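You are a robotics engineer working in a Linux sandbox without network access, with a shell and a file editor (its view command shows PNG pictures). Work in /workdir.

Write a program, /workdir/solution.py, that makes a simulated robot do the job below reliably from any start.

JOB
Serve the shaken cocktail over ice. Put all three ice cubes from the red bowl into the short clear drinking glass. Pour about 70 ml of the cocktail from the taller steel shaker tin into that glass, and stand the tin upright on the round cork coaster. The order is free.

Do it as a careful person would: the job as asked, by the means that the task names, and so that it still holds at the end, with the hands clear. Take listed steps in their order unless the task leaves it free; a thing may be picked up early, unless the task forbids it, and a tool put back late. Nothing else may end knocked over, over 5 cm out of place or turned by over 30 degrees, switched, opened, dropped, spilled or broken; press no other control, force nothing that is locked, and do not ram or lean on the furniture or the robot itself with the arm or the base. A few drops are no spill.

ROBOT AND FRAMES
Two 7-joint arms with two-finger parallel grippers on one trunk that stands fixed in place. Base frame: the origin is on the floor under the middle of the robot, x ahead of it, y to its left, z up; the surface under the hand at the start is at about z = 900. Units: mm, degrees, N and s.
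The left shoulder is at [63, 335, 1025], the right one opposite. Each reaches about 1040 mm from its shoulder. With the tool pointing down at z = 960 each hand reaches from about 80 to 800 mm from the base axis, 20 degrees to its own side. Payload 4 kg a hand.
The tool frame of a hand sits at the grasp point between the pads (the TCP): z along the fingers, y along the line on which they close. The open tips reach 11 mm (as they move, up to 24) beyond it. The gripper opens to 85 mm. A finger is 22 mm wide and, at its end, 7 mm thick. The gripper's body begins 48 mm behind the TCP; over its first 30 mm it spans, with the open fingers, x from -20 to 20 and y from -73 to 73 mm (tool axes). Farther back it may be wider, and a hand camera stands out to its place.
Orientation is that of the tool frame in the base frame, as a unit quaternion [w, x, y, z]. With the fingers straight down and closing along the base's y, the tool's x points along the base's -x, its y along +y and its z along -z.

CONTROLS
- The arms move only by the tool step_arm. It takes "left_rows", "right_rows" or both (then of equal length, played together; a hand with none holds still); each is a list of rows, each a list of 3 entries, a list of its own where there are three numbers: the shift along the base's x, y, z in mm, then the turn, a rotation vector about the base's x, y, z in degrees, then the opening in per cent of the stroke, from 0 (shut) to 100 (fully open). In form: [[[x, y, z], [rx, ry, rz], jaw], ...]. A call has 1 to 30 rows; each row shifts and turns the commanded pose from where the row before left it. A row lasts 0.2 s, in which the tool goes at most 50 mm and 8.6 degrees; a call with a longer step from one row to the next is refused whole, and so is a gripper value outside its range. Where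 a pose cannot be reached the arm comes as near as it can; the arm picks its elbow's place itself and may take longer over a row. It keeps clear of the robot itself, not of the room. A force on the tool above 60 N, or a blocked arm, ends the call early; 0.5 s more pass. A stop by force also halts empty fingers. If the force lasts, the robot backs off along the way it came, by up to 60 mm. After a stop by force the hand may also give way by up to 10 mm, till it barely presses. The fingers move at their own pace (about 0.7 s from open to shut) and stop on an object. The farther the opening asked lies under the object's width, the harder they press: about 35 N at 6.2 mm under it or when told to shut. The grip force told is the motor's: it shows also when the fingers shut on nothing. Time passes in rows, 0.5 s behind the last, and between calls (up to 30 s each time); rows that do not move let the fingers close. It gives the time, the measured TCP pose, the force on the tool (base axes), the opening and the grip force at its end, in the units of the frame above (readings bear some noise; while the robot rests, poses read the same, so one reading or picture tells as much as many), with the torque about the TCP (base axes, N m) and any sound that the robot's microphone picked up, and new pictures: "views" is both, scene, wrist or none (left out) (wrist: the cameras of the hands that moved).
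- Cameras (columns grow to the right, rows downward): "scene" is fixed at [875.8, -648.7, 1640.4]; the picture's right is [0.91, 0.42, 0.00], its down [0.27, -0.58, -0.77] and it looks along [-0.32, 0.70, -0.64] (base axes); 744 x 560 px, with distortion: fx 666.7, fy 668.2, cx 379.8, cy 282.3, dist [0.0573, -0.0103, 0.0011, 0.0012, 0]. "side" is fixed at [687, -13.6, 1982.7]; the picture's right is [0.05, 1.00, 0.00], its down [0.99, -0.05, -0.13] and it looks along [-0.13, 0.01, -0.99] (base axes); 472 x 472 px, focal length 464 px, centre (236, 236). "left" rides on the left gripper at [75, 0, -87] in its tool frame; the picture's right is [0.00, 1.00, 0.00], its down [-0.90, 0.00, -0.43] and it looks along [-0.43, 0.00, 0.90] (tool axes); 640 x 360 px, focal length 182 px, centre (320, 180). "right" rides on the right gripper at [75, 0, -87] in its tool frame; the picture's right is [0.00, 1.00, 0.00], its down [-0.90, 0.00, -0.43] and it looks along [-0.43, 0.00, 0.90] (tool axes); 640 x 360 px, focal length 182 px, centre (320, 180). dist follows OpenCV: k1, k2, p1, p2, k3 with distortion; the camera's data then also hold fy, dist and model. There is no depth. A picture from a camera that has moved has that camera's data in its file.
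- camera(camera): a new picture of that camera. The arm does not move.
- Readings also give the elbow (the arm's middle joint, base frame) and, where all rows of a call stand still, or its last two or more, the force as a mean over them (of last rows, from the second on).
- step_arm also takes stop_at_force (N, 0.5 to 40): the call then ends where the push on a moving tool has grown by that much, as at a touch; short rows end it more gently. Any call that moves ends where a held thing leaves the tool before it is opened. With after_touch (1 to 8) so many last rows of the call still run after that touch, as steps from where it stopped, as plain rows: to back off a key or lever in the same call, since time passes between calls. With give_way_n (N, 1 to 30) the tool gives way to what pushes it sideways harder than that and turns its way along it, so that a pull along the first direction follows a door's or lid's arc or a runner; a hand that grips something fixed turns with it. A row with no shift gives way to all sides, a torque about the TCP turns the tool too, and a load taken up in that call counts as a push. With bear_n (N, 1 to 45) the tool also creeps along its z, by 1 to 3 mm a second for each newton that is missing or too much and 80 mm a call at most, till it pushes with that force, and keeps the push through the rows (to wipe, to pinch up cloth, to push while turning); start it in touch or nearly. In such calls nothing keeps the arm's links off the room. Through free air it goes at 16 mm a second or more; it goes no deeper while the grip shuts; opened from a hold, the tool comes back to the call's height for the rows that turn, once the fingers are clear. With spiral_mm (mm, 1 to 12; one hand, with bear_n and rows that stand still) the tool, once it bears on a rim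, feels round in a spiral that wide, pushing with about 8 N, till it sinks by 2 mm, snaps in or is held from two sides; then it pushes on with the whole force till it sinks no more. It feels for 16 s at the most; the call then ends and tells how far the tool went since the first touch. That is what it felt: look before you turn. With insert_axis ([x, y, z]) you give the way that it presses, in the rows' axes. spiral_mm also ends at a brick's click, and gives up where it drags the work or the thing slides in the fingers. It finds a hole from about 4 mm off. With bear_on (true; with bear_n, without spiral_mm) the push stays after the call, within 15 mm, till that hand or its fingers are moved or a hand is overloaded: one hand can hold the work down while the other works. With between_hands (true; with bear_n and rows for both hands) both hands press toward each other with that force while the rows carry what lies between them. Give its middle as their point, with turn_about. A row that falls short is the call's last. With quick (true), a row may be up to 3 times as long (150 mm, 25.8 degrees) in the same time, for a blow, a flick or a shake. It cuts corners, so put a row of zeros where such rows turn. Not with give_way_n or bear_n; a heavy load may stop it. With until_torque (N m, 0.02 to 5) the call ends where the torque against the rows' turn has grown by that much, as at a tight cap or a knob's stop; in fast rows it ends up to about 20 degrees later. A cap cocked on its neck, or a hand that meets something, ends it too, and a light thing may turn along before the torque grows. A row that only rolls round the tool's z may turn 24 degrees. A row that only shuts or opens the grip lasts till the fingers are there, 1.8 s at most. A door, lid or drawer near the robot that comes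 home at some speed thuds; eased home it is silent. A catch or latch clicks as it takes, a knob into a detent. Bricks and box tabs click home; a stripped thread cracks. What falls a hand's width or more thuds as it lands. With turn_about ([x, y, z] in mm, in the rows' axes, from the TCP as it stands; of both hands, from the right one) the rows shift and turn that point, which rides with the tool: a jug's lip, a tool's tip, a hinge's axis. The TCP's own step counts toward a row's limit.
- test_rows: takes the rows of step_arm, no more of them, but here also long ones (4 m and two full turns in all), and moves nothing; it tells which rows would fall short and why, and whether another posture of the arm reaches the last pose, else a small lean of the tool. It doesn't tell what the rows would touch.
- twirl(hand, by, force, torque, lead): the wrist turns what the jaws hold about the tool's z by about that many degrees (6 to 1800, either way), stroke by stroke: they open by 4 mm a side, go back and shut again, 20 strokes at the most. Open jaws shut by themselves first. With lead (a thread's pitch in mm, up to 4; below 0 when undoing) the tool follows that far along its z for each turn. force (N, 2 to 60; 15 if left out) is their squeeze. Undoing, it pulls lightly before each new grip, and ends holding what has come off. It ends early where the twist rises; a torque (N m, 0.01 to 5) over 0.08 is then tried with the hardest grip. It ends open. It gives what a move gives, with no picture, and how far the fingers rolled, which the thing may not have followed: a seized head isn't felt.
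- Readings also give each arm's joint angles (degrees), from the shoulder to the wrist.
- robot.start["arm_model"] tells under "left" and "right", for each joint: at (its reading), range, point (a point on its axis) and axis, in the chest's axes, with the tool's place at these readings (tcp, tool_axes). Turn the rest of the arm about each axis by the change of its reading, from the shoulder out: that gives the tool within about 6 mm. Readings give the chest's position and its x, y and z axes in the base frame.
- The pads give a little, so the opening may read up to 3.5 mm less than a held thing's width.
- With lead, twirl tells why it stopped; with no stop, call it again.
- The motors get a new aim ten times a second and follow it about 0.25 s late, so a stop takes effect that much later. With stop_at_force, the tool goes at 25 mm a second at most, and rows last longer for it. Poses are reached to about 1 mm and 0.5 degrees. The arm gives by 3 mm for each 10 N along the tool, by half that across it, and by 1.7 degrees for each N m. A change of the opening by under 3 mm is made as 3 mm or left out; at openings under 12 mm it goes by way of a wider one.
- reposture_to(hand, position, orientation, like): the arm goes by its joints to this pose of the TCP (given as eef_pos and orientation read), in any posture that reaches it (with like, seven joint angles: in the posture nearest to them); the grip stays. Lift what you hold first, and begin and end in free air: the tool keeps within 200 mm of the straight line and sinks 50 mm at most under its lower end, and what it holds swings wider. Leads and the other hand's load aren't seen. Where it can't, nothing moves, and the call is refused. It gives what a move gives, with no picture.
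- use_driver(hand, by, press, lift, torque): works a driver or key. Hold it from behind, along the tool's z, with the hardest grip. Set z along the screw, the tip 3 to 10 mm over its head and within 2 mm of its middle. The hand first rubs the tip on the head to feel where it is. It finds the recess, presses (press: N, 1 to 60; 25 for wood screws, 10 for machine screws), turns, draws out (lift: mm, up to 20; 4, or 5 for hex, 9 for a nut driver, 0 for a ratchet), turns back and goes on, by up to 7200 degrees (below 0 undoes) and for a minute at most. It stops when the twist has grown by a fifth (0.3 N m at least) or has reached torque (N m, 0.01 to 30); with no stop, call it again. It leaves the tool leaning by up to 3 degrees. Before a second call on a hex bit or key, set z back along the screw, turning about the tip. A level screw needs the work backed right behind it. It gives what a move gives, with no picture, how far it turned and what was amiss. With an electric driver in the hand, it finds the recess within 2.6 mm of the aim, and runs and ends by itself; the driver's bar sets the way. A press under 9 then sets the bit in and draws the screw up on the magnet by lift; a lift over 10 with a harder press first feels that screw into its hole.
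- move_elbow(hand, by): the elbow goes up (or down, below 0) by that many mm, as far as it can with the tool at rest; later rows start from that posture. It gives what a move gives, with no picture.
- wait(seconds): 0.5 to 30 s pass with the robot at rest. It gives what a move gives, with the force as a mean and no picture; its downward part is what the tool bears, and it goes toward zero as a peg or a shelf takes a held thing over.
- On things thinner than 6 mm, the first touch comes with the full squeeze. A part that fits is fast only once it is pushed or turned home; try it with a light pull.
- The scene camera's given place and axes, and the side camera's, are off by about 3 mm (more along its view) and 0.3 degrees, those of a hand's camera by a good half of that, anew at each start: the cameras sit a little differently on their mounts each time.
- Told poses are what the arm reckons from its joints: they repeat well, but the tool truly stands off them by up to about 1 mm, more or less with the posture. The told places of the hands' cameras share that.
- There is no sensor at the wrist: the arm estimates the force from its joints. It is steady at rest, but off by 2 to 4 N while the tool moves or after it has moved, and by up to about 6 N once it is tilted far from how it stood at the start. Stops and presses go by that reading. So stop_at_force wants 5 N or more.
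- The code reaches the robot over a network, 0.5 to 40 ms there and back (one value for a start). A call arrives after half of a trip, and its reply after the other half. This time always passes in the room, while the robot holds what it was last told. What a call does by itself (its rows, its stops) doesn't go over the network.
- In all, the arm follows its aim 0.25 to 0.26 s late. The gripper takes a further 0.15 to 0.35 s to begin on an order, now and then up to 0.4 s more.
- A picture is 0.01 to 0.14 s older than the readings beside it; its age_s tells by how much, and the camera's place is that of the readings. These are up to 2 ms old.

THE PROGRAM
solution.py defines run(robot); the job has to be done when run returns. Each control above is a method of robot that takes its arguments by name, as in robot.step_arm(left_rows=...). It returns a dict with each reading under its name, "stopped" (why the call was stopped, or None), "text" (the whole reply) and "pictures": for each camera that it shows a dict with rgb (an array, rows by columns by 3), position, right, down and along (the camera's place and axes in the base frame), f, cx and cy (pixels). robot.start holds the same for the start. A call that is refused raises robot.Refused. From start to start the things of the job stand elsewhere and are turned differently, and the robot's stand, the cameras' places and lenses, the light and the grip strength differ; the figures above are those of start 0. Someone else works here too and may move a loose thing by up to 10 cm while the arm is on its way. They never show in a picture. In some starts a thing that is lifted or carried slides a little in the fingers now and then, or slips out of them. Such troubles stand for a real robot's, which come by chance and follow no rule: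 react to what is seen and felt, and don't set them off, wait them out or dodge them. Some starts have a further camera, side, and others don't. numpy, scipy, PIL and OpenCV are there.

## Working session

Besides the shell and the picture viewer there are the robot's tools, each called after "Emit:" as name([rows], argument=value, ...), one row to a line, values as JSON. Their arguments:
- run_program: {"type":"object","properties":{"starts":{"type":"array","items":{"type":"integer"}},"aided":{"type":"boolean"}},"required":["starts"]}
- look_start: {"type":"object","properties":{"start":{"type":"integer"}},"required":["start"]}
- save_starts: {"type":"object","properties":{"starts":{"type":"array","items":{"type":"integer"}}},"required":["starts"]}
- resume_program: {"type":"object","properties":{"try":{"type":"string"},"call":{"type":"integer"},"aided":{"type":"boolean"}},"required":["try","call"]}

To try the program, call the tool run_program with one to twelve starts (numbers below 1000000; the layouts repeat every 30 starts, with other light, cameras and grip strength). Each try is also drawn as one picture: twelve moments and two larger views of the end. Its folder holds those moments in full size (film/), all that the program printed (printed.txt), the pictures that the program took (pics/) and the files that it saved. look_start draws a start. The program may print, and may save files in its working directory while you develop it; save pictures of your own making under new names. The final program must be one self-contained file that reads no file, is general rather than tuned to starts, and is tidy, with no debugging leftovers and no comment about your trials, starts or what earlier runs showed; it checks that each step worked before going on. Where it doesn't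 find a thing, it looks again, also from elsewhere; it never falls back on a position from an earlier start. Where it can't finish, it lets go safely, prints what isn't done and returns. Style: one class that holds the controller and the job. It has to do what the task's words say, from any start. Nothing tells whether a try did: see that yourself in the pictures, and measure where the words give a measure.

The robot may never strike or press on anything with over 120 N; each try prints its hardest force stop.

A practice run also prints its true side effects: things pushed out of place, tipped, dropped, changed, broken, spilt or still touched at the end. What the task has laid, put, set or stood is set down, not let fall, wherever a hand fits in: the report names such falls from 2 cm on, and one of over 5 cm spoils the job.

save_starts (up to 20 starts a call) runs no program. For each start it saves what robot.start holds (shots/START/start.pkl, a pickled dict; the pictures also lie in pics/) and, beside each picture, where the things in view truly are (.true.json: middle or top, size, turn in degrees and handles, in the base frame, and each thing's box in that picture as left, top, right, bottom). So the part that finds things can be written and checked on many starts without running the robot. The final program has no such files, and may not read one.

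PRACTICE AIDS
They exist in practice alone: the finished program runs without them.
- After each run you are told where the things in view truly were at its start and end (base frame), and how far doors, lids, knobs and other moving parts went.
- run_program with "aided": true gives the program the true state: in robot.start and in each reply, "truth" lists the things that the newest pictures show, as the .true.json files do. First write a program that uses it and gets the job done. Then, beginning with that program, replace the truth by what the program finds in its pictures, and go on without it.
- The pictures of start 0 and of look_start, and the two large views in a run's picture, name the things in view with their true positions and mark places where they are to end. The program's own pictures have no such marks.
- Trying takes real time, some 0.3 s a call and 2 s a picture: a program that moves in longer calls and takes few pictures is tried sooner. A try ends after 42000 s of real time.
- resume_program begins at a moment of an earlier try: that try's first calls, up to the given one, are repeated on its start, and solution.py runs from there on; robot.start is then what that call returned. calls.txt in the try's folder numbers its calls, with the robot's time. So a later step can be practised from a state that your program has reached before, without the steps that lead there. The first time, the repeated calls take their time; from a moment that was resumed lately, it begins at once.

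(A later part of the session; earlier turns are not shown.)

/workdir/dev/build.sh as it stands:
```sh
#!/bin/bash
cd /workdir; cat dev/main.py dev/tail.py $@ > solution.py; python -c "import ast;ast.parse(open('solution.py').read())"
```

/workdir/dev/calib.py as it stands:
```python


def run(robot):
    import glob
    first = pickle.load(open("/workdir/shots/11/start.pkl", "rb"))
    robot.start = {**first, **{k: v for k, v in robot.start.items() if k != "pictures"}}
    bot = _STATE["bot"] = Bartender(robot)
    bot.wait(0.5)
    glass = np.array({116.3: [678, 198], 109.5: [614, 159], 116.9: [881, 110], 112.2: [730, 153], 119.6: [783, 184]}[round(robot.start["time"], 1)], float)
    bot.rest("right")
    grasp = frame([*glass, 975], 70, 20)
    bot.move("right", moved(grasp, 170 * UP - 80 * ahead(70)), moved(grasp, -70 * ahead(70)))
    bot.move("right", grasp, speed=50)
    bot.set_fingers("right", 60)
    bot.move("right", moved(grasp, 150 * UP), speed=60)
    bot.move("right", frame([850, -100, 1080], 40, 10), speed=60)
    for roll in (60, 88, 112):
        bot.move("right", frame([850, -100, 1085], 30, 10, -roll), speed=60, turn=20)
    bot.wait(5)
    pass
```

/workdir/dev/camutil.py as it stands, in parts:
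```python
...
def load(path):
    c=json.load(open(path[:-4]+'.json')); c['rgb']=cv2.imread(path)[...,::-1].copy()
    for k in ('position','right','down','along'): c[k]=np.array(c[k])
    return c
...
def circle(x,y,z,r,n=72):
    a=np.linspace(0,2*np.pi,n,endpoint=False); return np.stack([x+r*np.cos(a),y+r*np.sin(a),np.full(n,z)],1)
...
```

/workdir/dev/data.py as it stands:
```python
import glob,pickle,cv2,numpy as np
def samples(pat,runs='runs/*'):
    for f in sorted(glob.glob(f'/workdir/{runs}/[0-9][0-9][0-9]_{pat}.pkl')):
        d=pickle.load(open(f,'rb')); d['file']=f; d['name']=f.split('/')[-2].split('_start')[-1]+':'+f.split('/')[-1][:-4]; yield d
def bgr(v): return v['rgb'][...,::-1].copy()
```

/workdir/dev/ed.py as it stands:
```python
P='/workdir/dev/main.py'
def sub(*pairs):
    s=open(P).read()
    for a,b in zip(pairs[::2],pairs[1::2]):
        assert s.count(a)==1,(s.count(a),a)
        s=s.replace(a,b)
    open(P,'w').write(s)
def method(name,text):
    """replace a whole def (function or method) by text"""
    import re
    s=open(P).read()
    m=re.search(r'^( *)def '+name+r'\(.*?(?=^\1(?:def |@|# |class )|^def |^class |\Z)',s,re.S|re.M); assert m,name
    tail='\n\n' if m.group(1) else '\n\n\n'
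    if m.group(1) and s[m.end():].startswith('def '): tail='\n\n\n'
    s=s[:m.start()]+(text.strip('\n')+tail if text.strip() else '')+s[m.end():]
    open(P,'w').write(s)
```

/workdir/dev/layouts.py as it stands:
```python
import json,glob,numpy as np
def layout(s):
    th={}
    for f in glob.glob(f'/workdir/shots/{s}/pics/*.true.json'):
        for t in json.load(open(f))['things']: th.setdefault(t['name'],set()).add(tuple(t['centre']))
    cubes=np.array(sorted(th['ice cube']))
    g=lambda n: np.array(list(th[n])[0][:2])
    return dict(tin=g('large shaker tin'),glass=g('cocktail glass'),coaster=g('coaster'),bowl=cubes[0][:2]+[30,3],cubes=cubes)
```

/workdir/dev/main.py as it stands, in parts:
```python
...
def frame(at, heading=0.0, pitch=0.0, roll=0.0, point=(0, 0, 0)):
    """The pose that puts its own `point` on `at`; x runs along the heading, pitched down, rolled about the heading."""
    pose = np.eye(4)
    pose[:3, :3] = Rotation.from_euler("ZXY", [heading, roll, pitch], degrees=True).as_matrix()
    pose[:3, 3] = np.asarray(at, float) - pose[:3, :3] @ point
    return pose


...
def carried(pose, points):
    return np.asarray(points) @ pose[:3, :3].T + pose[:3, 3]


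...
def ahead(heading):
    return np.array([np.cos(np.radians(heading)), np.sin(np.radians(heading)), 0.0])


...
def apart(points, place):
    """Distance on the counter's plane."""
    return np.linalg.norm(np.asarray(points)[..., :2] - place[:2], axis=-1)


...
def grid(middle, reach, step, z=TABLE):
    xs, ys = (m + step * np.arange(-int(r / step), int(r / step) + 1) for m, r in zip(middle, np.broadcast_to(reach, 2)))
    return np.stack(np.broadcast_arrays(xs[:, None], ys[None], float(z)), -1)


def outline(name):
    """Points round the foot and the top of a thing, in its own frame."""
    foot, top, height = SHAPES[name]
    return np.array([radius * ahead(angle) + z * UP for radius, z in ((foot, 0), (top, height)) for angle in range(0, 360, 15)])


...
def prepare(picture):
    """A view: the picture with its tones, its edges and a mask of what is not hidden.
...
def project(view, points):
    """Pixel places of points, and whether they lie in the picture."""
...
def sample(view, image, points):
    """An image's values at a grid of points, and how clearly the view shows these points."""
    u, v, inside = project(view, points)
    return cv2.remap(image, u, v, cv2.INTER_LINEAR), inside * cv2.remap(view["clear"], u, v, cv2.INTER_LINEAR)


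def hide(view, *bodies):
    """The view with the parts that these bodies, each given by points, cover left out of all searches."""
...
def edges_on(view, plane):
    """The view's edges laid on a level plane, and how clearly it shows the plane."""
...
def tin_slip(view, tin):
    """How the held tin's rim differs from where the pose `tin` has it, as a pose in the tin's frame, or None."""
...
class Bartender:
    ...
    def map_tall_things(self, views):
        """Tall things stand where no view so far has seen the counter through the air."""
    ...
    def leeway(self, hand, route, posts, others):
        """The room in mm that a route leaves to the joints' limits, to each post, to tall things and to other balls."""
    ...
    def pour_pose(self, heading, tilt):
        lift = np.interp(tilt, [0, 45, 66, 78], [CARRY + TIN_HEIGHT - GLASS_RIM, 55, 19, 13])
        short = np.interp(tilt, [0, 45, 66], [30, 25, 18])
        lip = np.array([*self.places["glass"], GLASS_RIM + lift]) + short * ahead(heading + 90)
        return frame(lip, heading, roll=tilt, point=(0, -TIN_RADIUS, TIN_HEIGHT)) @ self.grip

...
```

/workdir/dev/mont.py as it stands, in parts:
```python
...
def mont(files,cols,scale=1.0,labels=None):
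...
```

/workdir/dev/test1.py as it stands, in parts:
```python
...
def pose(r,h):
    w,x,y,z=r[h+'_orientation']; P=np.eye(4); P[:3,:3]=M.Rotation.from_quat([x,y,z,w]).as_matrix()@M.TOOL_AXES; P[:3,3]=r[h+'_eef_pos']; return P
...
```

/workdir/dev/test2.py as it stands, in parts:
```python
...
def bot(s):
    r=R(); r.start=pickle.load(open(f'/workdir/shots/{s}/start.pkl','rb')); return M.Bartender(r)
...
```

View /workdir/view/a.png

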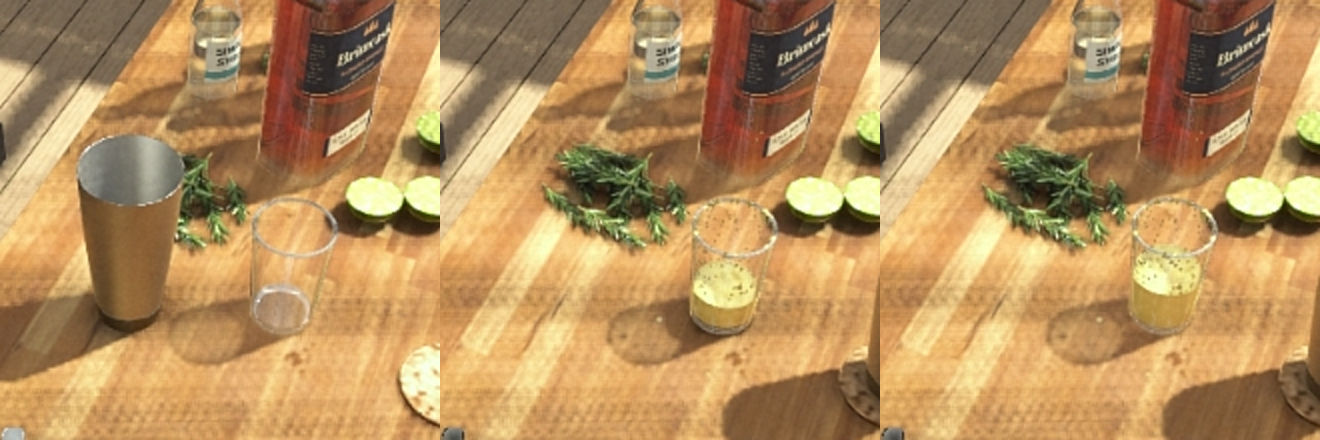

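```bash
cd /workdir; python - <<'EOF'
s=open('dev/calib.py').read()
s=s.replace('{116.3:','{153.0: [647, 137], 123.9: [555, 248], 116.3:')
open('dev/calib.py','w').write(s)
EOF
dev/build.sh dev/calib.py; grep "survey ->" runs/0{19,25}*/log.txt | sed 's/.*start//; s/log.txt.*None//' ; grep -v "look #\|drink\|peak in" runs/025_start16/log.txt | sed -n '17,32p;48,72p' | cut -c1-175
```

```text
11/ {'tin': '[428.0, 134.0]', 'glass': '[680.0, 200.0]', 'bowl': '[576.0, -196.0]', 'coaster': '[806.0, 250.0]'}
18/ {'tin': '[458.0, 134.0]', 'glass': '[784.0, 186.0]', 'bowl': '[578.0, -246.0]', 'coaster': '[652.0, 130.0]'}
20/ {'tin': '[452.0, 84.0]', 'glass': '[882.0, 110.0]', 'bowl': '[628.0, -296.0]', 'coaster': '[742.0, 88.0]'}
27/ {'tin': '[462.0, 130.0]', 'glass': '[616.0, 160.0]', 'bowl': '[528.0, -246.0]', 'coaster': '[754.0, 204.0]'}
1/ {'tin': '[320.0, 108.0]', 'glass': '[520.0, 138.0]', 'bowl': '[528.0, -246.0]', 'coaster': '[778.0, 246.0]'}
16/ {'tin': '[422.0, 122.0]', 'glass': '[664.0, 188.0]', 'bowl': '[630.0, -248.0]', 'coaster': '[926.0, 282.0]'}
38/ {'tin': '[510.0, 84.0]', 'glass': '[648.0, 138.0]', 'bowl': '[628.0, -294.0]', 'coaster': '[826.0, 108.0]'}
7/ {'tin': '[334.0, 98.0]', 'glass': '[554.0, 246.0]', 'bowl': '[528.0, -246.0]', 'coaster': '[712.0, 150.0]'}
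  30.6  set_fingers(left,0) -> 80.40 at <420,121,1000.4 h35 p20.2 r-0.1> F[0.7, -1.2, -2.8] w80.4 
  30.6  tin_slip(view,<426,124,900.4 h35 p0.2 r-0.1>) -> <-1,0,3.8 h-0 p-1.0 r0.0>
  33.6  move(left,<420,120,1150.0 h35 p20.0 r0.0>,speed=100) -> None at <420,120,1149.8 h35 p20.2 r0.2> F[-0.5, 0.6, -5.3] w82.5 
  33.6  tin_slip(view,<424,123,1053.5 h35 p-0.8 r0.2>) -> <-2,0,-13.0 h-0 p0.5 r0.0>
  33.6 take_tin -> True
  33.6 pour()
  33.6  plan_pour() -> [Choice(-68.9,room -12,0),Choice(14.8,room 73,[90,25,125,1022])] cpu 2.4
  39.2  move(right,<664,63,1150.0 h90 p25.0 r0.0>) -> None at <664,63,1150.2 h90 p24.9 r-0.1> F[-1.6, -0.6, 3.4] w85.2 
  39.2  confirm(glass,[view]) -> True {'tin': '[426.0, 124.0]', 'glass': '[666.0, 193.0]', 'bowl': '[630.0, -248.0]', 'coaster': '[926.0, 282.0]'}
  41.0  move(right,<664,63,1022.0 h90 p25.0 r0.0>) -> None at <664,63,1022.5 h90 p24.9 r0.2> F[-2.6, 1.4, 2.2] w85.2 
  41.0  confirm(glass,[view]) -> True {'tin': '[426.0, 124.0]', 'glass': '[666.0, 192.0]', 'bowl': '[630.0, -248.0]', 'coaster': '[926.0, 282.0]'}
  44.4  move(left,<663,269,1159.3 h-0 p20.5 r0.0>,speed=120,turn=25) -> None at <664,268,1159.3 h-0 p20.4 r-0.0> F[-0.7, -1.0, -5.2] w81.6 
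  47.3  move(left,<663,299,1054.7 h0 p20.5 r45.0>,speed=80,turn=20) -> None at <664,300,1054.6 h-0 p20.9 r44.9> F[-0.7, -0.4, -3.3] w81.6 
  47.3  tin_slip(view,<666,377,977.2 h-0 p0.4 r44.9>) -> <-7,0,2.5 h-0 p4.0 r0.0>
  47.3  confirm(glass,[view]) -> True {'tin': '[426.0, 124.0]', 'glass': '[666.0, 192.0]', 'bowl': '[630.0, -248.0]', 'coaster': '[926.0, 282.0]'}
  47.3  fill(0)
  96.7   move(left,<663,294,1048.0 h-0 p16.5 r66.0>,speed=40,turn=15) -> None at <663,295,1048.5 h0 p16.1 r66.2> F[1.7, -0.8, -3.8] w81.6 
  96.7  fill -> True
 100.2  move(left,<663,299,1054.7 h0 p20.5 r45.0>,<663,269,1159.3 h-0 p20.5 r0.0>,speed=100,turn=25) -> None at <664,269,1158.8 h-0 p20.6 r0.2> F[-0.6, 0.8, -6.5] w81.6 
 101.8  move(right,<664,63,1150.0 h90 p25.0 r0.0>) -> None at <664,63,1150.3 h90 p25.2 r0.3> F[-3.6, 0.2, 2.6] w85.2 
 101.8 pour -> True
 101.8  plan_drop() -> Choice(7.0,room 60,[40,55])
 101.8 coaster_is_in_the_way() -> False
 101.8 put_on_coaster()
 101.8  plan_stand([926.0, 282.0],906.00) -> Choice(-17.0,room 13,[35,[0.0, 0.0]])
 101.8  rank in put_on_coaster Choice(-21.9,room 92,None)
 104.8  move(right,<726,-64,1130.0 h60 p40.0 r0.0>) -> None at <726,-63,1128.9 h60 p40.0 r-0.4> F[-0.3, -0.2, 2.0] w85.2 
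 107.8  move(left,<923,280,1156.8 h35 p16.5 r0.0>,speed=120,turn=25) -> None at <924,280,1156.8 h35 p16.6 r-0.3> F[0.1, 0.1, -4.1] w81.6 
 107.8  tin_slip(view,<926,281,1049.9 h35 p0.1 r-0.3>) -> <4,0,1.8 h-0 p-0.5 r0.0>
 107.8  confirm(coaster,[view]) -> True {'tin': '[426.0, 124.0]', 'glass': '[666.0, 192.0]', 'bowl': '[630.0, -248.0]', 'coaster': '[920.0, 280.0]'}
 110.6  move(left,<915,277,1155.1 h35 p17.0 r0.0>,<915,277,1046.1 h35 p17.0 r0.0>,speed=80) -> None at <915,276,1046.1 h35 p16.9 r0.0> F[0.6, -0.9, -4.5] w81.6 
 110.6  tin_slip(view,<920,280,941.0 h35 p-0.1 r0.0>) -> <0,0,0.0 h-0 p0.0 r0.0>
 110.6  has_left(coaster,[view]) -> False {'tin': '[426.0, 124.0]', 'glass': '[666.0, 192.0]', 'bowl': '[630.0, -248.0]', 'coaster': '[920.0, 280.0]'}
 110.6  set_down([920.0, 280.0],906.00,35)
 112.0   move(left,<915,277,1025.1 h35 p17.0 r0.0>,speed=60) -> None at <915,277,1025.2 h35 p16.8 r0.1> F[2.0, 0.7, -3.6] w81.6 
 114.2   move(left,<915,277,997.1 h35 p17.0 r0.0>,speed=10,stop_at_force=6) -> stopped in row 9 (left hand): the force on the tool changed by as much as was asked; the command
 115.8   set_fingers(left,85) -> 85.20 at <915,277,1015.5 h35 p16.8 r0.1> F[1.2, 0.6, -0.2] w85.2 
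 119.5   move(left,<895,262,1023.4 h35 p17.0 r0.0>,<878,251,1065.4 h35 p17.0 r0.0>,<870,245,1165.4 h35 p17.0 r0.0>,speed=60) -> None at <870,245,1164.9 h35 p17.4 r0.0> F[0.9, 
 119.5  set_down -> None
 119.5  has_left(coaster,[view]) -> False {'tin': '[920.0, 280.0]', 'glass': '[666.0, 192.0]', 'bowl': '[630.0, -248.0]', 'coaster': '[920.0, 280.0]'}
 119.5  confirm(tin,[view]) -> False {'tin': '[914.0, 270.0]', 'glass': '[666.0, 192.0]', 'bowl': '[630.0, -248.0]', 'coaster': '[920.0, 280.0]'}
```

Emit:
resume_program(try="025_start38", call=106)

```text
start 38: the program ran to its end; ended at 188 s after 12 calls; force stops 0; side effects: glass tipped; spilled 81 ml or g; glass was pushed out of place; glass is still touched; something was spilt; picture: runs/026_start38/film.png
truly, at the start (base frame, mm): ice cube middle [629.0, -300.0, 916.0], turned 90.0 degrees; cocktail glass middle [647.0, 137.0, 958.0], turned -150.0 degrees; ice cube middle [658.0, -297.0, 916.0], turned 90.0 degrees; ice cube middle [598.0, -300.0, 917.0], turned 90.0 degrees; large shaker tin middle [509.0, 83.0, 989.0], turned -97.0 degrees; coaster middle [820.0, 111.0, 903.0], turned 31.0 degrees; rosemary sprig middle [453.0, 214.0, 904.0], turned -30.0 degrees; rosemary sprig middle [464.0, 259.0, 922.0], turned 166.0 degrees; rosemary sprig middle [508.0, 199.0, 909.0], turned -11.0 degrees; rosemary sprig middle [448.0, 264.0, 904.0], turned -53.0 degrees; rosemary sprig middle [508.0, 257.0, 922.0], turned -100.0 degrees; rosemary sprig middle [486.0, 258.0, 913.0], turned 175.0 degrees; cocktail strainer middle [507.0, -165.0, 908.0], turned 116.0 degrees; rosemary sprig middle [490.0, 254.0, 904.0], turned -54.0 degrees; rosemary sprig middle [482.0, 282.0, 911.0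], turned 174.0 degrees; rosemary sprig middle [534.0, 247.0, 904.0], turned -55.0 degrees
truly, at the end (base frame, mm): ice cube middle [629.0, -300.0, 916.0], turned 90.0 degrees; cocktail glass middle [861.0, -111.0, 1089.0], turned -130.0 degrees; ice cube middle [658.0, -297.0, 916.0], turned 90.0 degrees; ice cube middle [598.0, -300.0, 917.0], turned 90.0 degrees; large shaker tin middle [822.0, 117.0, 995.0], turned -97.0 degrees; coaster middle [820.0, 111.0, 903.0], turned 31.0 degrees; glass citrus juicer middle [703.0, -110.0, 941.0], turned 174.0 degrees; stripped rosemary stalk middle [715.0, -235.0, 901.0], turned -115.0 degrees; red ice bowl middle [628.0, -297.0, 948.0], turned 90.0 degrees; twist-off cap middle [562.0, 478.0, 1124.0], turned 74.0 degrees; rosemary sprig middle [464.0, 259.0, 922.0], turned 166.0 degrees; rosemary sprig middle [508.0, 257.0, 922.0], turned -100.0 degrees; rosemary sprig middle [453.0, 214.0, 904.0], turned -30.0 degrees; whiskey bottle middle [603.0, 380.0, 1058.0], turned 68.0 degrees; rosemary sprig middle [486.0, 258.0, 913.0], turned 175.0 degrees; rosemary sprig middle [448.0, 264.0, 904.0], turned -53.0 degrees
```

Emit:
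resume_program(try="025_start7", call=78)

```text
start 7: the program ran to its end; ended at 161 s after 13 calls; force stops 0; side effects: glass tipped; spilled 74 ml or g; glass was pushed out of place; glass is still touched; something was spilt; picture: runs/027_start7/film.png
truly, at the start (base frame, mm): ice cube middle [529.0, -250.0, 916.0], turned 90.0 degrees; cocktail glass middle [555.0, 248.0, 958.0], turned 128.0 degrees; ice cube middle [558.0, -247.0, 916.0], turned 90.0 degrees; ice cube middle [498.0, -250.0, 917.0], turned 90.0 degrees; large shaker tin middle [333.0, 100.0, 989.0], turned -168.0 degrees; coaster middle [714.0, 150.0, 903.0], turned -96.0 degrees; cocktail strainer middle [407.0, -116.0, 908.0], turned 116.0 degrees; rosemary sprig middle [408.0, 249.0, 909.0], turned -11.0 degrees; rosemary sprig middle [353.0, 264.0, 904.0], turned -30.0 degrees; red ice bowl middle [528.0, -247.0, 948.0], turned 90.0 degrees; rosemary sprig middle [364.0, 308.0, 922.0], turned 166.0 degrees; rosemary sprig middle [408.0, 307.0, 922.0], turned -100.0 degrees; rosemary sprig middle [387.0, 307.0, 913.0], turned 175.0 degrees; rosemary sprig middle [390.0, 303.0, 904.0], turned -54.0 degrees; rosemary sprig middle [348.0, 314.0, 904.0], turned -53.0 degrees; rosemary sprig middle [434.0, 297.0, 904.0], turned -55.0 degrees
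truly, at the end (base frame, mm): ice cube middle [529.0, -250.0, 916.0], turned 90.0 degrees; cocktail glass middle [860.0, -112.0, 1090.0], turned 15.0 degrees; ice cube middle [558.0, -247.0, 916.0], turned 90.0 degrees; ice cube middle [498.0, -250.0, 917.0], turned 90.0 degrees; large shaker tin middle [712.0, 153.0, 995.0], turned 164.0 degrees; coaster middle [714.0, 150.0, 903.0], turned -96.0 degrees; glass citrus juicer middle [603.0, -61.0, 941.0], turned 174.0 degrees; stripped rosemary stalk middle [615.0, -185.0, 901.0], turned -115.0 degrees; whiskey bottle middle [504.0, 430.0, 1058.0], turned 68.0 degrees; rosemary sprig middle [408.0, 307.0, 922.0], turned -100.0 degrees; rosemary sprig middle [408.0, 249.0, 909.0], turned -11.0 degrees; rosemary sprig middle [364.0, 308.0, 922.0], turned 166.0 degrees; twist-off cap middle [462.0, 528.0, 1124.0], turned 74.0 degrees; rosemary sprig middle [353.0, 264.0, 904.0], turned -30.0 degrees; rosemary sprig middle [387.0, 307.0, 913.0], turned 175.0 degrees; rosemary sprig middle [434.0, 297.0, 904.0], turned -55.0 degrees
```

```bash
cd /workdir/dev; python - <<'EOF'
from ed import *
method('glass_volume','''
def glass_volume(depth):
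    """Millilitres in the glass when the drink stands this far under the rim."""
    return np.interp(depth, (50, 80, 106), (160, 56.5, 0))
''')
from test1 import *; from mont import mont
ims=[]
def draw(im,v,P,c,k):
    u,w,_=M.project(v,P)
    for a,b in zip(u,w): cv2.circle(im,(int((a+.5)*k),int((b+.5)*k)),1,c,-1)
for d in list(samples('check_grip','runs/025_start16'))[:4]:
    v=M.prepare(d['pictures']['left']); im=bgr(v); T=pose(d['readings'],'left')@np.linalg.inv(d['grip']); s=M.tin_slip(v,T)
    im=cv2.resize(im,None,fx=2,fy=2,interpolation=cv2.INTER_CUBIC); draw(im,v,M.carried(T@s,M.outline('tin')[24:]*[1,1,178/184]),(0,0,255),2); ims.append(im[:400,380:900])
for d in samples('coaster_view','runs/025_start16'):
    v=M.prepare(d['pictures']['right']); k=4; im=cv2.resize(bgr(v),None,fx=k,fy=k,interpolation=cv2.INTER_CUBIC)
    T=pose(d['readings'],'left')@np.linalg.inv(d['grip']) if d['grip'] is not None else M.frame([913,270,906])
    draw(im,v,M.carried(T,M.outline('tin')*[1,1,178/184]),(0,0,255),k); draw(im,v,np.array([[924,286,905]+50*M.ahead(a) for a in range(0,360,15)]),(255,0,0),k)
    u,w,_=M.project(v,np.array([[920,280,1010.]])); y=max(int(w[0]*k)-260,0); ims.append(im[y:y+480,int(u[0]*k)-260:int(u[0]*k)+260])
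cv2.imwrite('/workdir/view/a.png',mont(ims,4,0.8))
EOF
```

```text
(no output)
```

View /workdir/view/a.png

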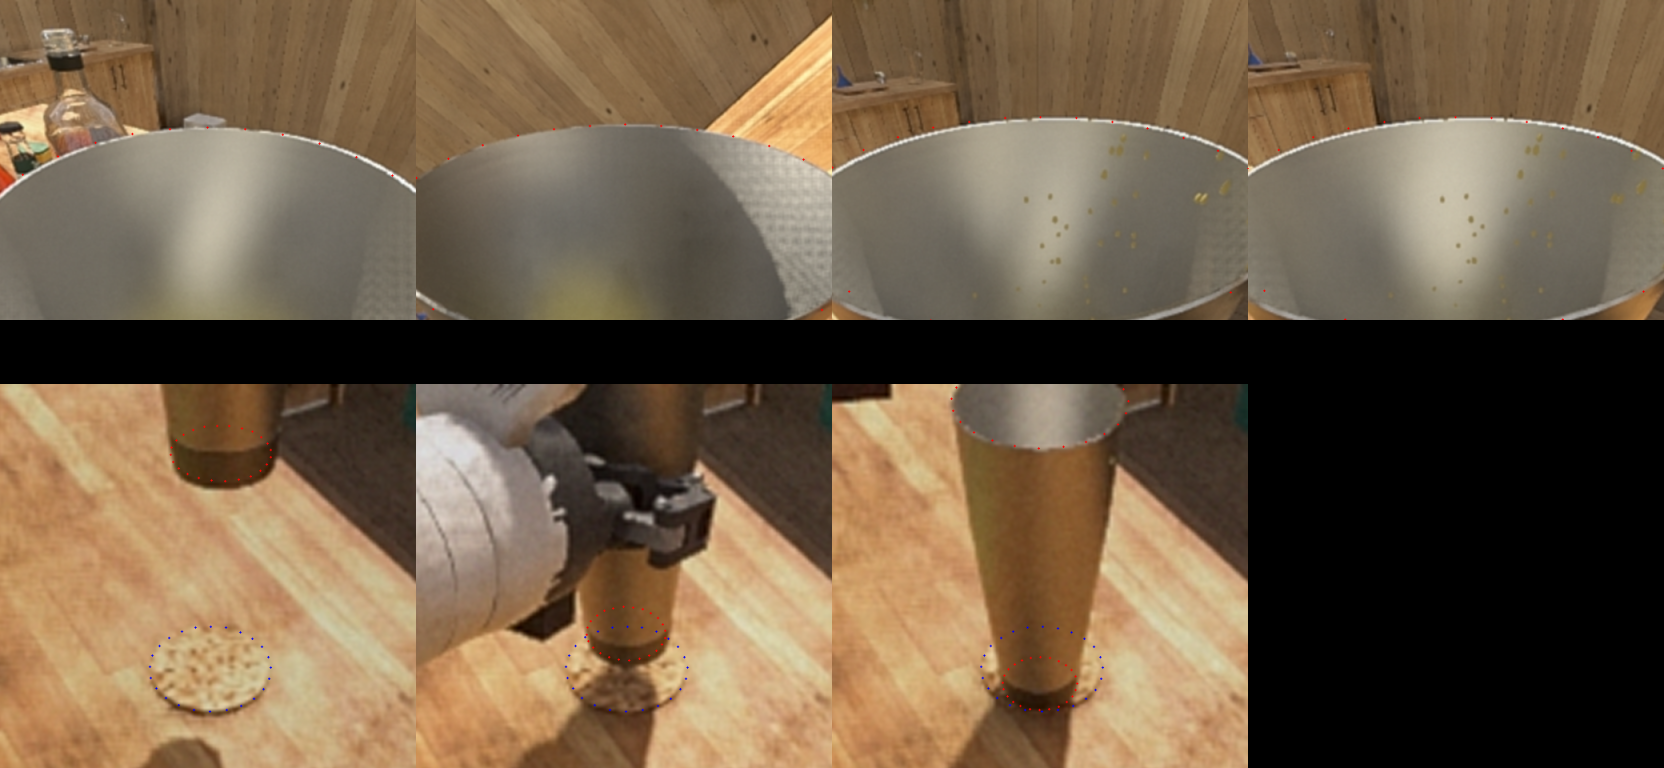

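```bash
cd /workdir/dev; cat layouts.py; grep -n -A8 "def truetall" plan0.py; grep -h -i -A12 '"whiskey' ../shots/16/pics/*.true.json ../shots/16/*.true.json 2>/dev/null | head -30 | tr -d ' \n'; echo; python - <<'EOF'
from test1 import *; from mont import mont
ims=[]
F=sorted(glob.glob('/workdir/runs/025_start16/film/*')); print([f.split('/')[-1] for f in F])
ims=[cv2.imread(f) for f in F[2:4]]
for d in list(samples('fill','runs/025_start16'))[-3:-2]: ims.append(bgr(d['pictures']['right']))
F=sorted(glob.glob('/workdir/runs/025_start7/film/*')); ims+=[cv2.imread(f) for f in F[3:4]]
cv2.imwrite('/workdir/view/a.png',mont(ims,2,1))
EOF
```

```text
import json,glob,numpy as np
def layout(s):
    th={}
    for f in glob.glob(f'/workdir/shots/{s}/pics/*.true.json'):
        for t in json.load(open(f))['things']: th.setdefault(t['name'],set()).add(tuple(t['centre']))
    cubes=np.array(sorted(th['ice cube']))
    g=lambda n: np.array(list(th[n])[0][:2])
    return dict(tin=g('large shaker tin'),glass=g('cocktail glass'),coaster=g('coaster'),bowl=cubes[0][:2]+[30,3],cubes=cubes)
6:def truetall(bowl):
7-    a=np.linspace(0,2*np.pi,16,endpoint=False); c=np.c_[np.cos(a),np.sin(a)]
8-    return np.vstack([bowl+[-25,677]+52*c,bowl+[-167,743]+22*c[::2],bowl+[-50,780]+30*c[::2]])
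9-if __name__=='__main__':
10-  rng=np.random.default_rng(int(sys.argv[1]))
11-  for s in range(30):
12-    r=R(); r.start=pickle.load(open(f'/workdir/shots/{s}/start.pkl','rb')); b=Bartender(r); L=layout(s)
13-    b.places={k:L[k] for k in ('tin','glass','coaster','bowl')}; b.tall=truetall(L['bowl'])
14-    t=time.time()

['00_0s.png', '01_25s.png', '02_44s.png', '03_70s.png', '04_92s.png', '05_111s.png', '06_132s.png', '07_157s.png', '08_179s.png', '09_222s.png', '10_250s.png', '11_284s.png']
```

View /workdir/view/a.png

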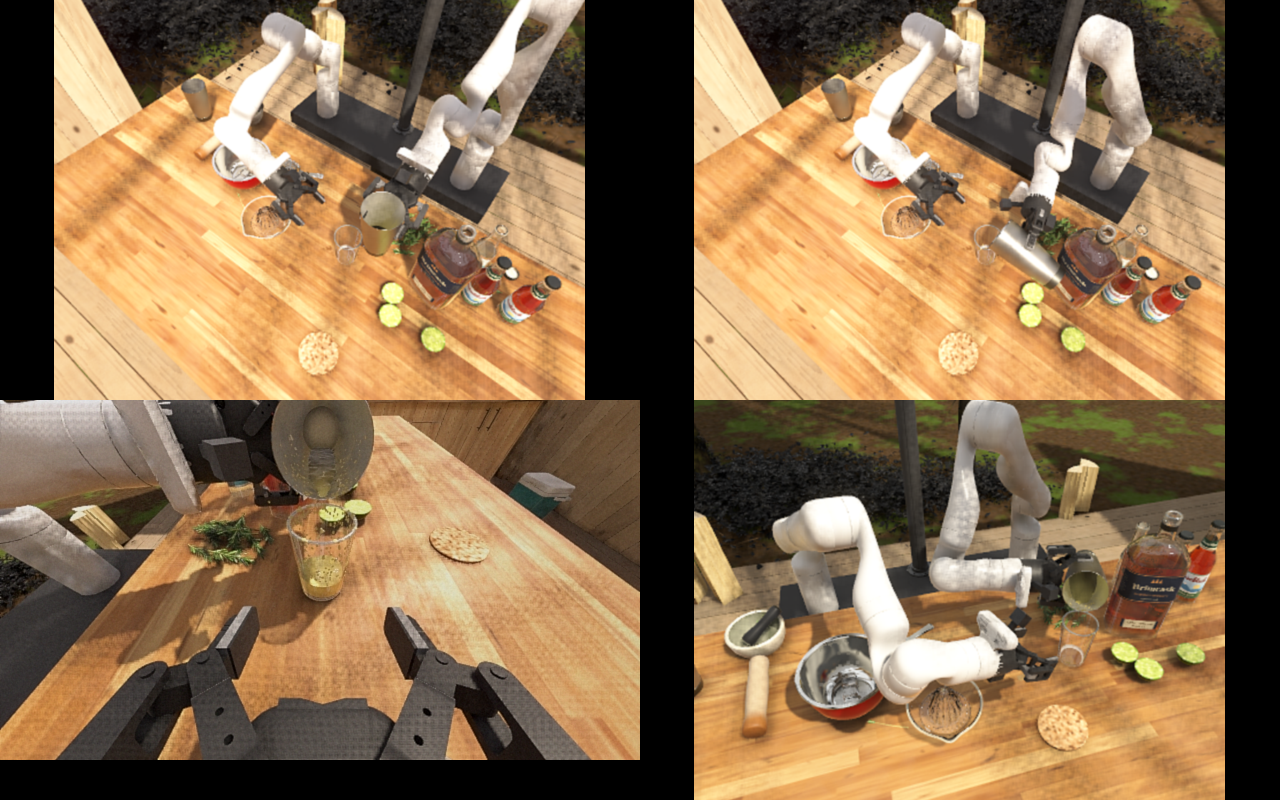

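```bash
cd /workdir/dev; python - <<'EOF'
import json,glob
seen={}
for f in glob.glob('/workdir/shots/*/pics/*.true.json'):
    s=int(f.split('/')[3]); T=json.load(open(f))['things']
    from layouts import layout
    for t in T:
        if t['name'] not in seen and not any(k in t['name'] for k in('rosemary','ice cube')):
            seen[t['name']]=1; print(t['name'],(t['centre'][:2]-layout(s)['bowl']).tolist(),t['centre'][2],{k:v for k,v in t.items() if k in('size','turn','yaw','turned','yaw_deg')})
print(t.keys())
EOF
cat > t5.py <<'EOF'
from test2 import *; import sys
def box(c,size,yaw,n=5):
    P=[]; a,b=size[0]/2,size[1]/2
    for t in np.linspace(-1,1,n): P+=[(a*t,b),(a*t,-b),(a,b*t),(-a,b*t)]
    z=np.array(P)@[1,1j]*np.exp(1j*np.radians(yaw)); return np.c_[z.real,z.imag]+c
def realmap(run,s,nviews):
    b=bot(s); d=next(samples('survey','runs/'+run)); L=layout(s); b.places={k:L[k].astype(float) for k in('tin','glass','coaster','bowl')}
    b.map_tall_things([M.prepare(p) for p in b.robot.start['pictures'].values()]+[M.prepare(p) for p in d['pictures'].values()])
    G=list(samples('pour','runs/'+run))
    for g in G[:nviews]: b.map_tall_things([M.prepare(g['pictures']['right'])])
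    b.readings.update(next(samples('check_grip','runs/'+run))['readings']); b.grip=M.TIN_GRIP; b.opening['left']=0
    return b
if __name__=='__main__':
  for run,s in (('025_start16',16),('025_start7',7),('025_start38',38)):
    print(s,'heading',' '.join(f'{h:4d}' for h in range(-30,95,10)))
    for n in (0,1,2):
        b=realmap(run,s,n); R=[b.leeway('left',[b.pose('left')]+[b.pour_pose(h,t) for t in (0,45,66,86)],[],()) for h in range(-30,95,10)]
        if n==0: print('   ease   ',' '.join(f'{r[0]:4.0f}' for r in R)); print('   mast   ',' '.join(f'{r[1]:4.0f}' for r in R))
        print('   tall',n,' ',' '.join(f'{r[2]:4.0f}' for r in R))
EOF
python t5.py
```

```text
cocktail glass [28.0, 355.0] 958.0 {'size': [76.0, 74.0, 115.0], 'yaw': 175.0}
large shaker tin [-240.0, 415.0] 989.0 {'size': [94.0, 94.0, 178.0], 'yaw': 93.0}
coaster [203.0, 397.0] 903.0 {'size': [100.0, 100.0, 6.0], 'yaw': 25.0}
cocktail strainer [-121.0, 131.0] 908.0 {'size': [166.0, 116.0, 17.0], 'yaw': 116.0}
red ice bowl [0.0, 0.0] 948.0 {'size': [185.0, 185.0, 97.0], 'yaw': 90.0}
black pestle [-221.0, -181.0] 946.0 {'size': [32.0, 32.0, 105.0], 'yaw': 123.0}
small shaker tin [-115.0, -335.0] 970.0 {'size': [83.0, 83.0, 139.0], 'yaw': 90.0}
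white mortar [-212.0, -197.0] 925.0 {'size': [125.0, 125.0, 49.0], 'yaw': 90.0}
dict_keys(['name', 'centre', 'size', 'yaw', 'tilt', 'foot_top_z', 'box'])
16 heading  -30  -20  -10    0   10   20   30   40   50   60   70   80   90
   ease      57   60   56   66  117  125  119   89   55   17  -24  -70 -108
   mast     147  146  145  145  147  147  147  151  151  151  156  158  160
   tall 0    -53  -49  -33  -26  -23  -36  -41  -35  -28    0   24   47   61
   tall 1    -45  -20  -14  -11  -23  -36  -43  -23    7   34   58   75   88
   tall 2    -42  -19  -14  -12  -26  -41  -44  -16   14   37   59   75   88
7 heading  -30  -20  -10    0   10   20   30   40   50   60   70   80   90
   ease      14  -13  -21  -12    9   40   67   65   61   37    5  -30  -66
   mast      72   73   74   77   79   81   81   84   86   88   95   98  101
   tall 0    -51  -46  -42  -31  -46  -46  -45  -32  -10    8   24   37   50
   tall 1    -51  -46  -42  -31  -45  -46  -45  -32  -10    8   24   37   50
   tall 2    -51  -46  -42  -31  -46  -46  -45  -32  -10    8   24   37   50
38 heading  -30  -20  -10    0   10   20   30   40   50   60   70   80   90
   ease      60   57   53   91  137  131  104   72   36   -4  -47  -93 -124
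   mast     181  180  180  182  180  178  181  180  179  185  184  180  177
   tall 0    -30  -17   -7  -14  -35  -40  -35   -4   24   48   69   83   96
   tall 1    -26  -20  -15  -15  -35  -37  -31   -0   29   53   70   83   96
   tall 2    -30  -20  -11  -14  -35  -40  -34   -3   24   48   69   83   96
```

```bash
cd /workdir/dev; cat > t6.py <<'EOF'
from test1 import *
def likeness(before, view, place, other=None):
    plane = M.grid(place, 54, 1.5, M.COASTER_TOP)
    (was, seen), (now, shown) = M.edges_on(before, plane), M.edges_on(view, plane if other is None else plane+[*other,0])
    both = seen * shown * (M.apart(plane, place) < 54)
    was, now = was * both, now * both
    return np.vdot(was, now).real / (np.linalg.norm(was) * np.linalg.norm(now) + 1e-6), both.mean()
for run in sorted(glob.glob('/workdir/runs/01[89]*')+glob.glob('/workdir/runs/025*')):
    out=[]
    for d in samples('coaster_view',run[9:]):
        T=pose(d['readings'],'left')@np.linalg.inv(d['grip']) if d['grip'] is not None else M.frame([*d['places']['tin'],906])
        v=M.hide(M.prepare(d['pictures']['right']),M.carried(T,M.outline('tin')))
        if T[2,3]>1000: ref=v; continue
        p=d['places']['coaster']; a,b=likeness(ref,v,p)
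        out.append(f"{a:.2f}({b:.2f})/{max(likeness(ref,v,p,r*M.ahead(h)[:2])[0] for h in range(0,360,30) for r in (20,50,90)):.2f}")
    print(run[-10:],' '.join(out))
EOF
python t6.py
```

```text
018_start2 0.75(0.49)/0.22 0.66(0.24)/0.26
19_start11 0.60(0.57)/0.34 0.51(0.30)/0.42
19_start18 0.78(0.42)/0.22 0.65(0.26)/0.22
19_start20 0.49(0.38)/0.10 0.68(0.24)/0.37
19_start27 0.72(0.52)/0.09 0.54(0.26)/0.30
025_start1 0.77(0.48)/0.20 0.65(0.27)/0.21
25_start16 0.66(0.53)/0.45 0.51(0.25)/0.71
25_start38 0.55(0.54)/0.14 0.62(0.54)/0.49 0.58(0.55)/0.16 0.51(0.25)/0.18
025_start7 0.73(0.51)/0.52 0.67(0.26)/0.27
```

```bash
cd /workdir/dev; python - <<'EOF'
s=open('t6.py').read()
a=s.index('def likeness'); b=s.index('for run in')
s=s[:a]+'''def likeness(before, view, place, other=None):
    plane = M.grid(place, 46, 1.5, M.COASTER_TOP)
    def grain(v,plane):
        light=v["tones"][...,0]; return M.sample(v,np.tanh((light-cv2.GaussianBlur(light,(0,0),1.5))/0.02),plane)
    (was, seen), (now, shown) = grain(before, plane), grain(view, plane if other is None else plane+[*other,0])
    both = seen * shown * (M.apart(plane, place) < 46)
    was, now = was * both, now * both
    return np.vdot(was, now).real / (np.linalg.norm(was) * np.linalg.norm(now) + 1e-6), both.mean()
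'''+s[b:]
open('t6.py','w').write(s)
EOF
python t6.py
```

```text
018_start2 0.71(0.50)/0.25 0.78(0.15)/0.70
19_start11 0.63(0.60)/0.28 0.68(0.23)/0.64
19_start18 0.79(0.39)/0.70 0.75(0.17)/0.26
19_start20 0.64(0.34)/0.41 0.81(0.16)/0.58
19_start27 0.83(0.53)/0.30 0.81(0.17)/0.32
025_start1 0.84(0.48)/0.15 0.84(0.18)/0.36
25_start16 0.69(0.54)/0.47 0.48(0.15)/0.29
25_start38 0.68(0.56)/0.45 0.72(0.55)/0.66 0.68(0.57)/0.54 0.68(0.16)/0.60
025_start7 0.78(0.51)/0.62 0.78(0.17)/0.33
```

```bash
cd /workdir/dev; sed -i 's/grain(before, plane), grain(view, plane if other is None else plane+\[\*other,0\])/grain(before, plane if other is None else plane+[*other,0]), grain(view, plane)/; s/both = seen \* shown/both = shown/' t6.py; python t6.py
```

```text
018_start2 0.71(0.50)/0.29 0.78(0.15)/0.39
19_start11 0.63(0.60)/0.25 0.68(0.23)/0.27
19_start18 0.79(0.39)/0.23 0.75(0.17)/0.26
19_start20 0.64(0.34)/0.23 0.81(0.16)/0.23
19_start27 0.83(0.53)/0.23 0.81(0.17)/0.27
025_start1 0.84(0.48)/0.21 0.84(0.18)/0.27
25_start16 0.69(0.54)/0.20 0.48(0.15)/0.25
25_start38 0.68(0.56)/0.17 0.72(0.55)/0.18 0.68(0.57)/0.14 0.68(0.16)/0.22
025_start7 0.78(0.51)/0.21 0.78(0.17)/0.30
```

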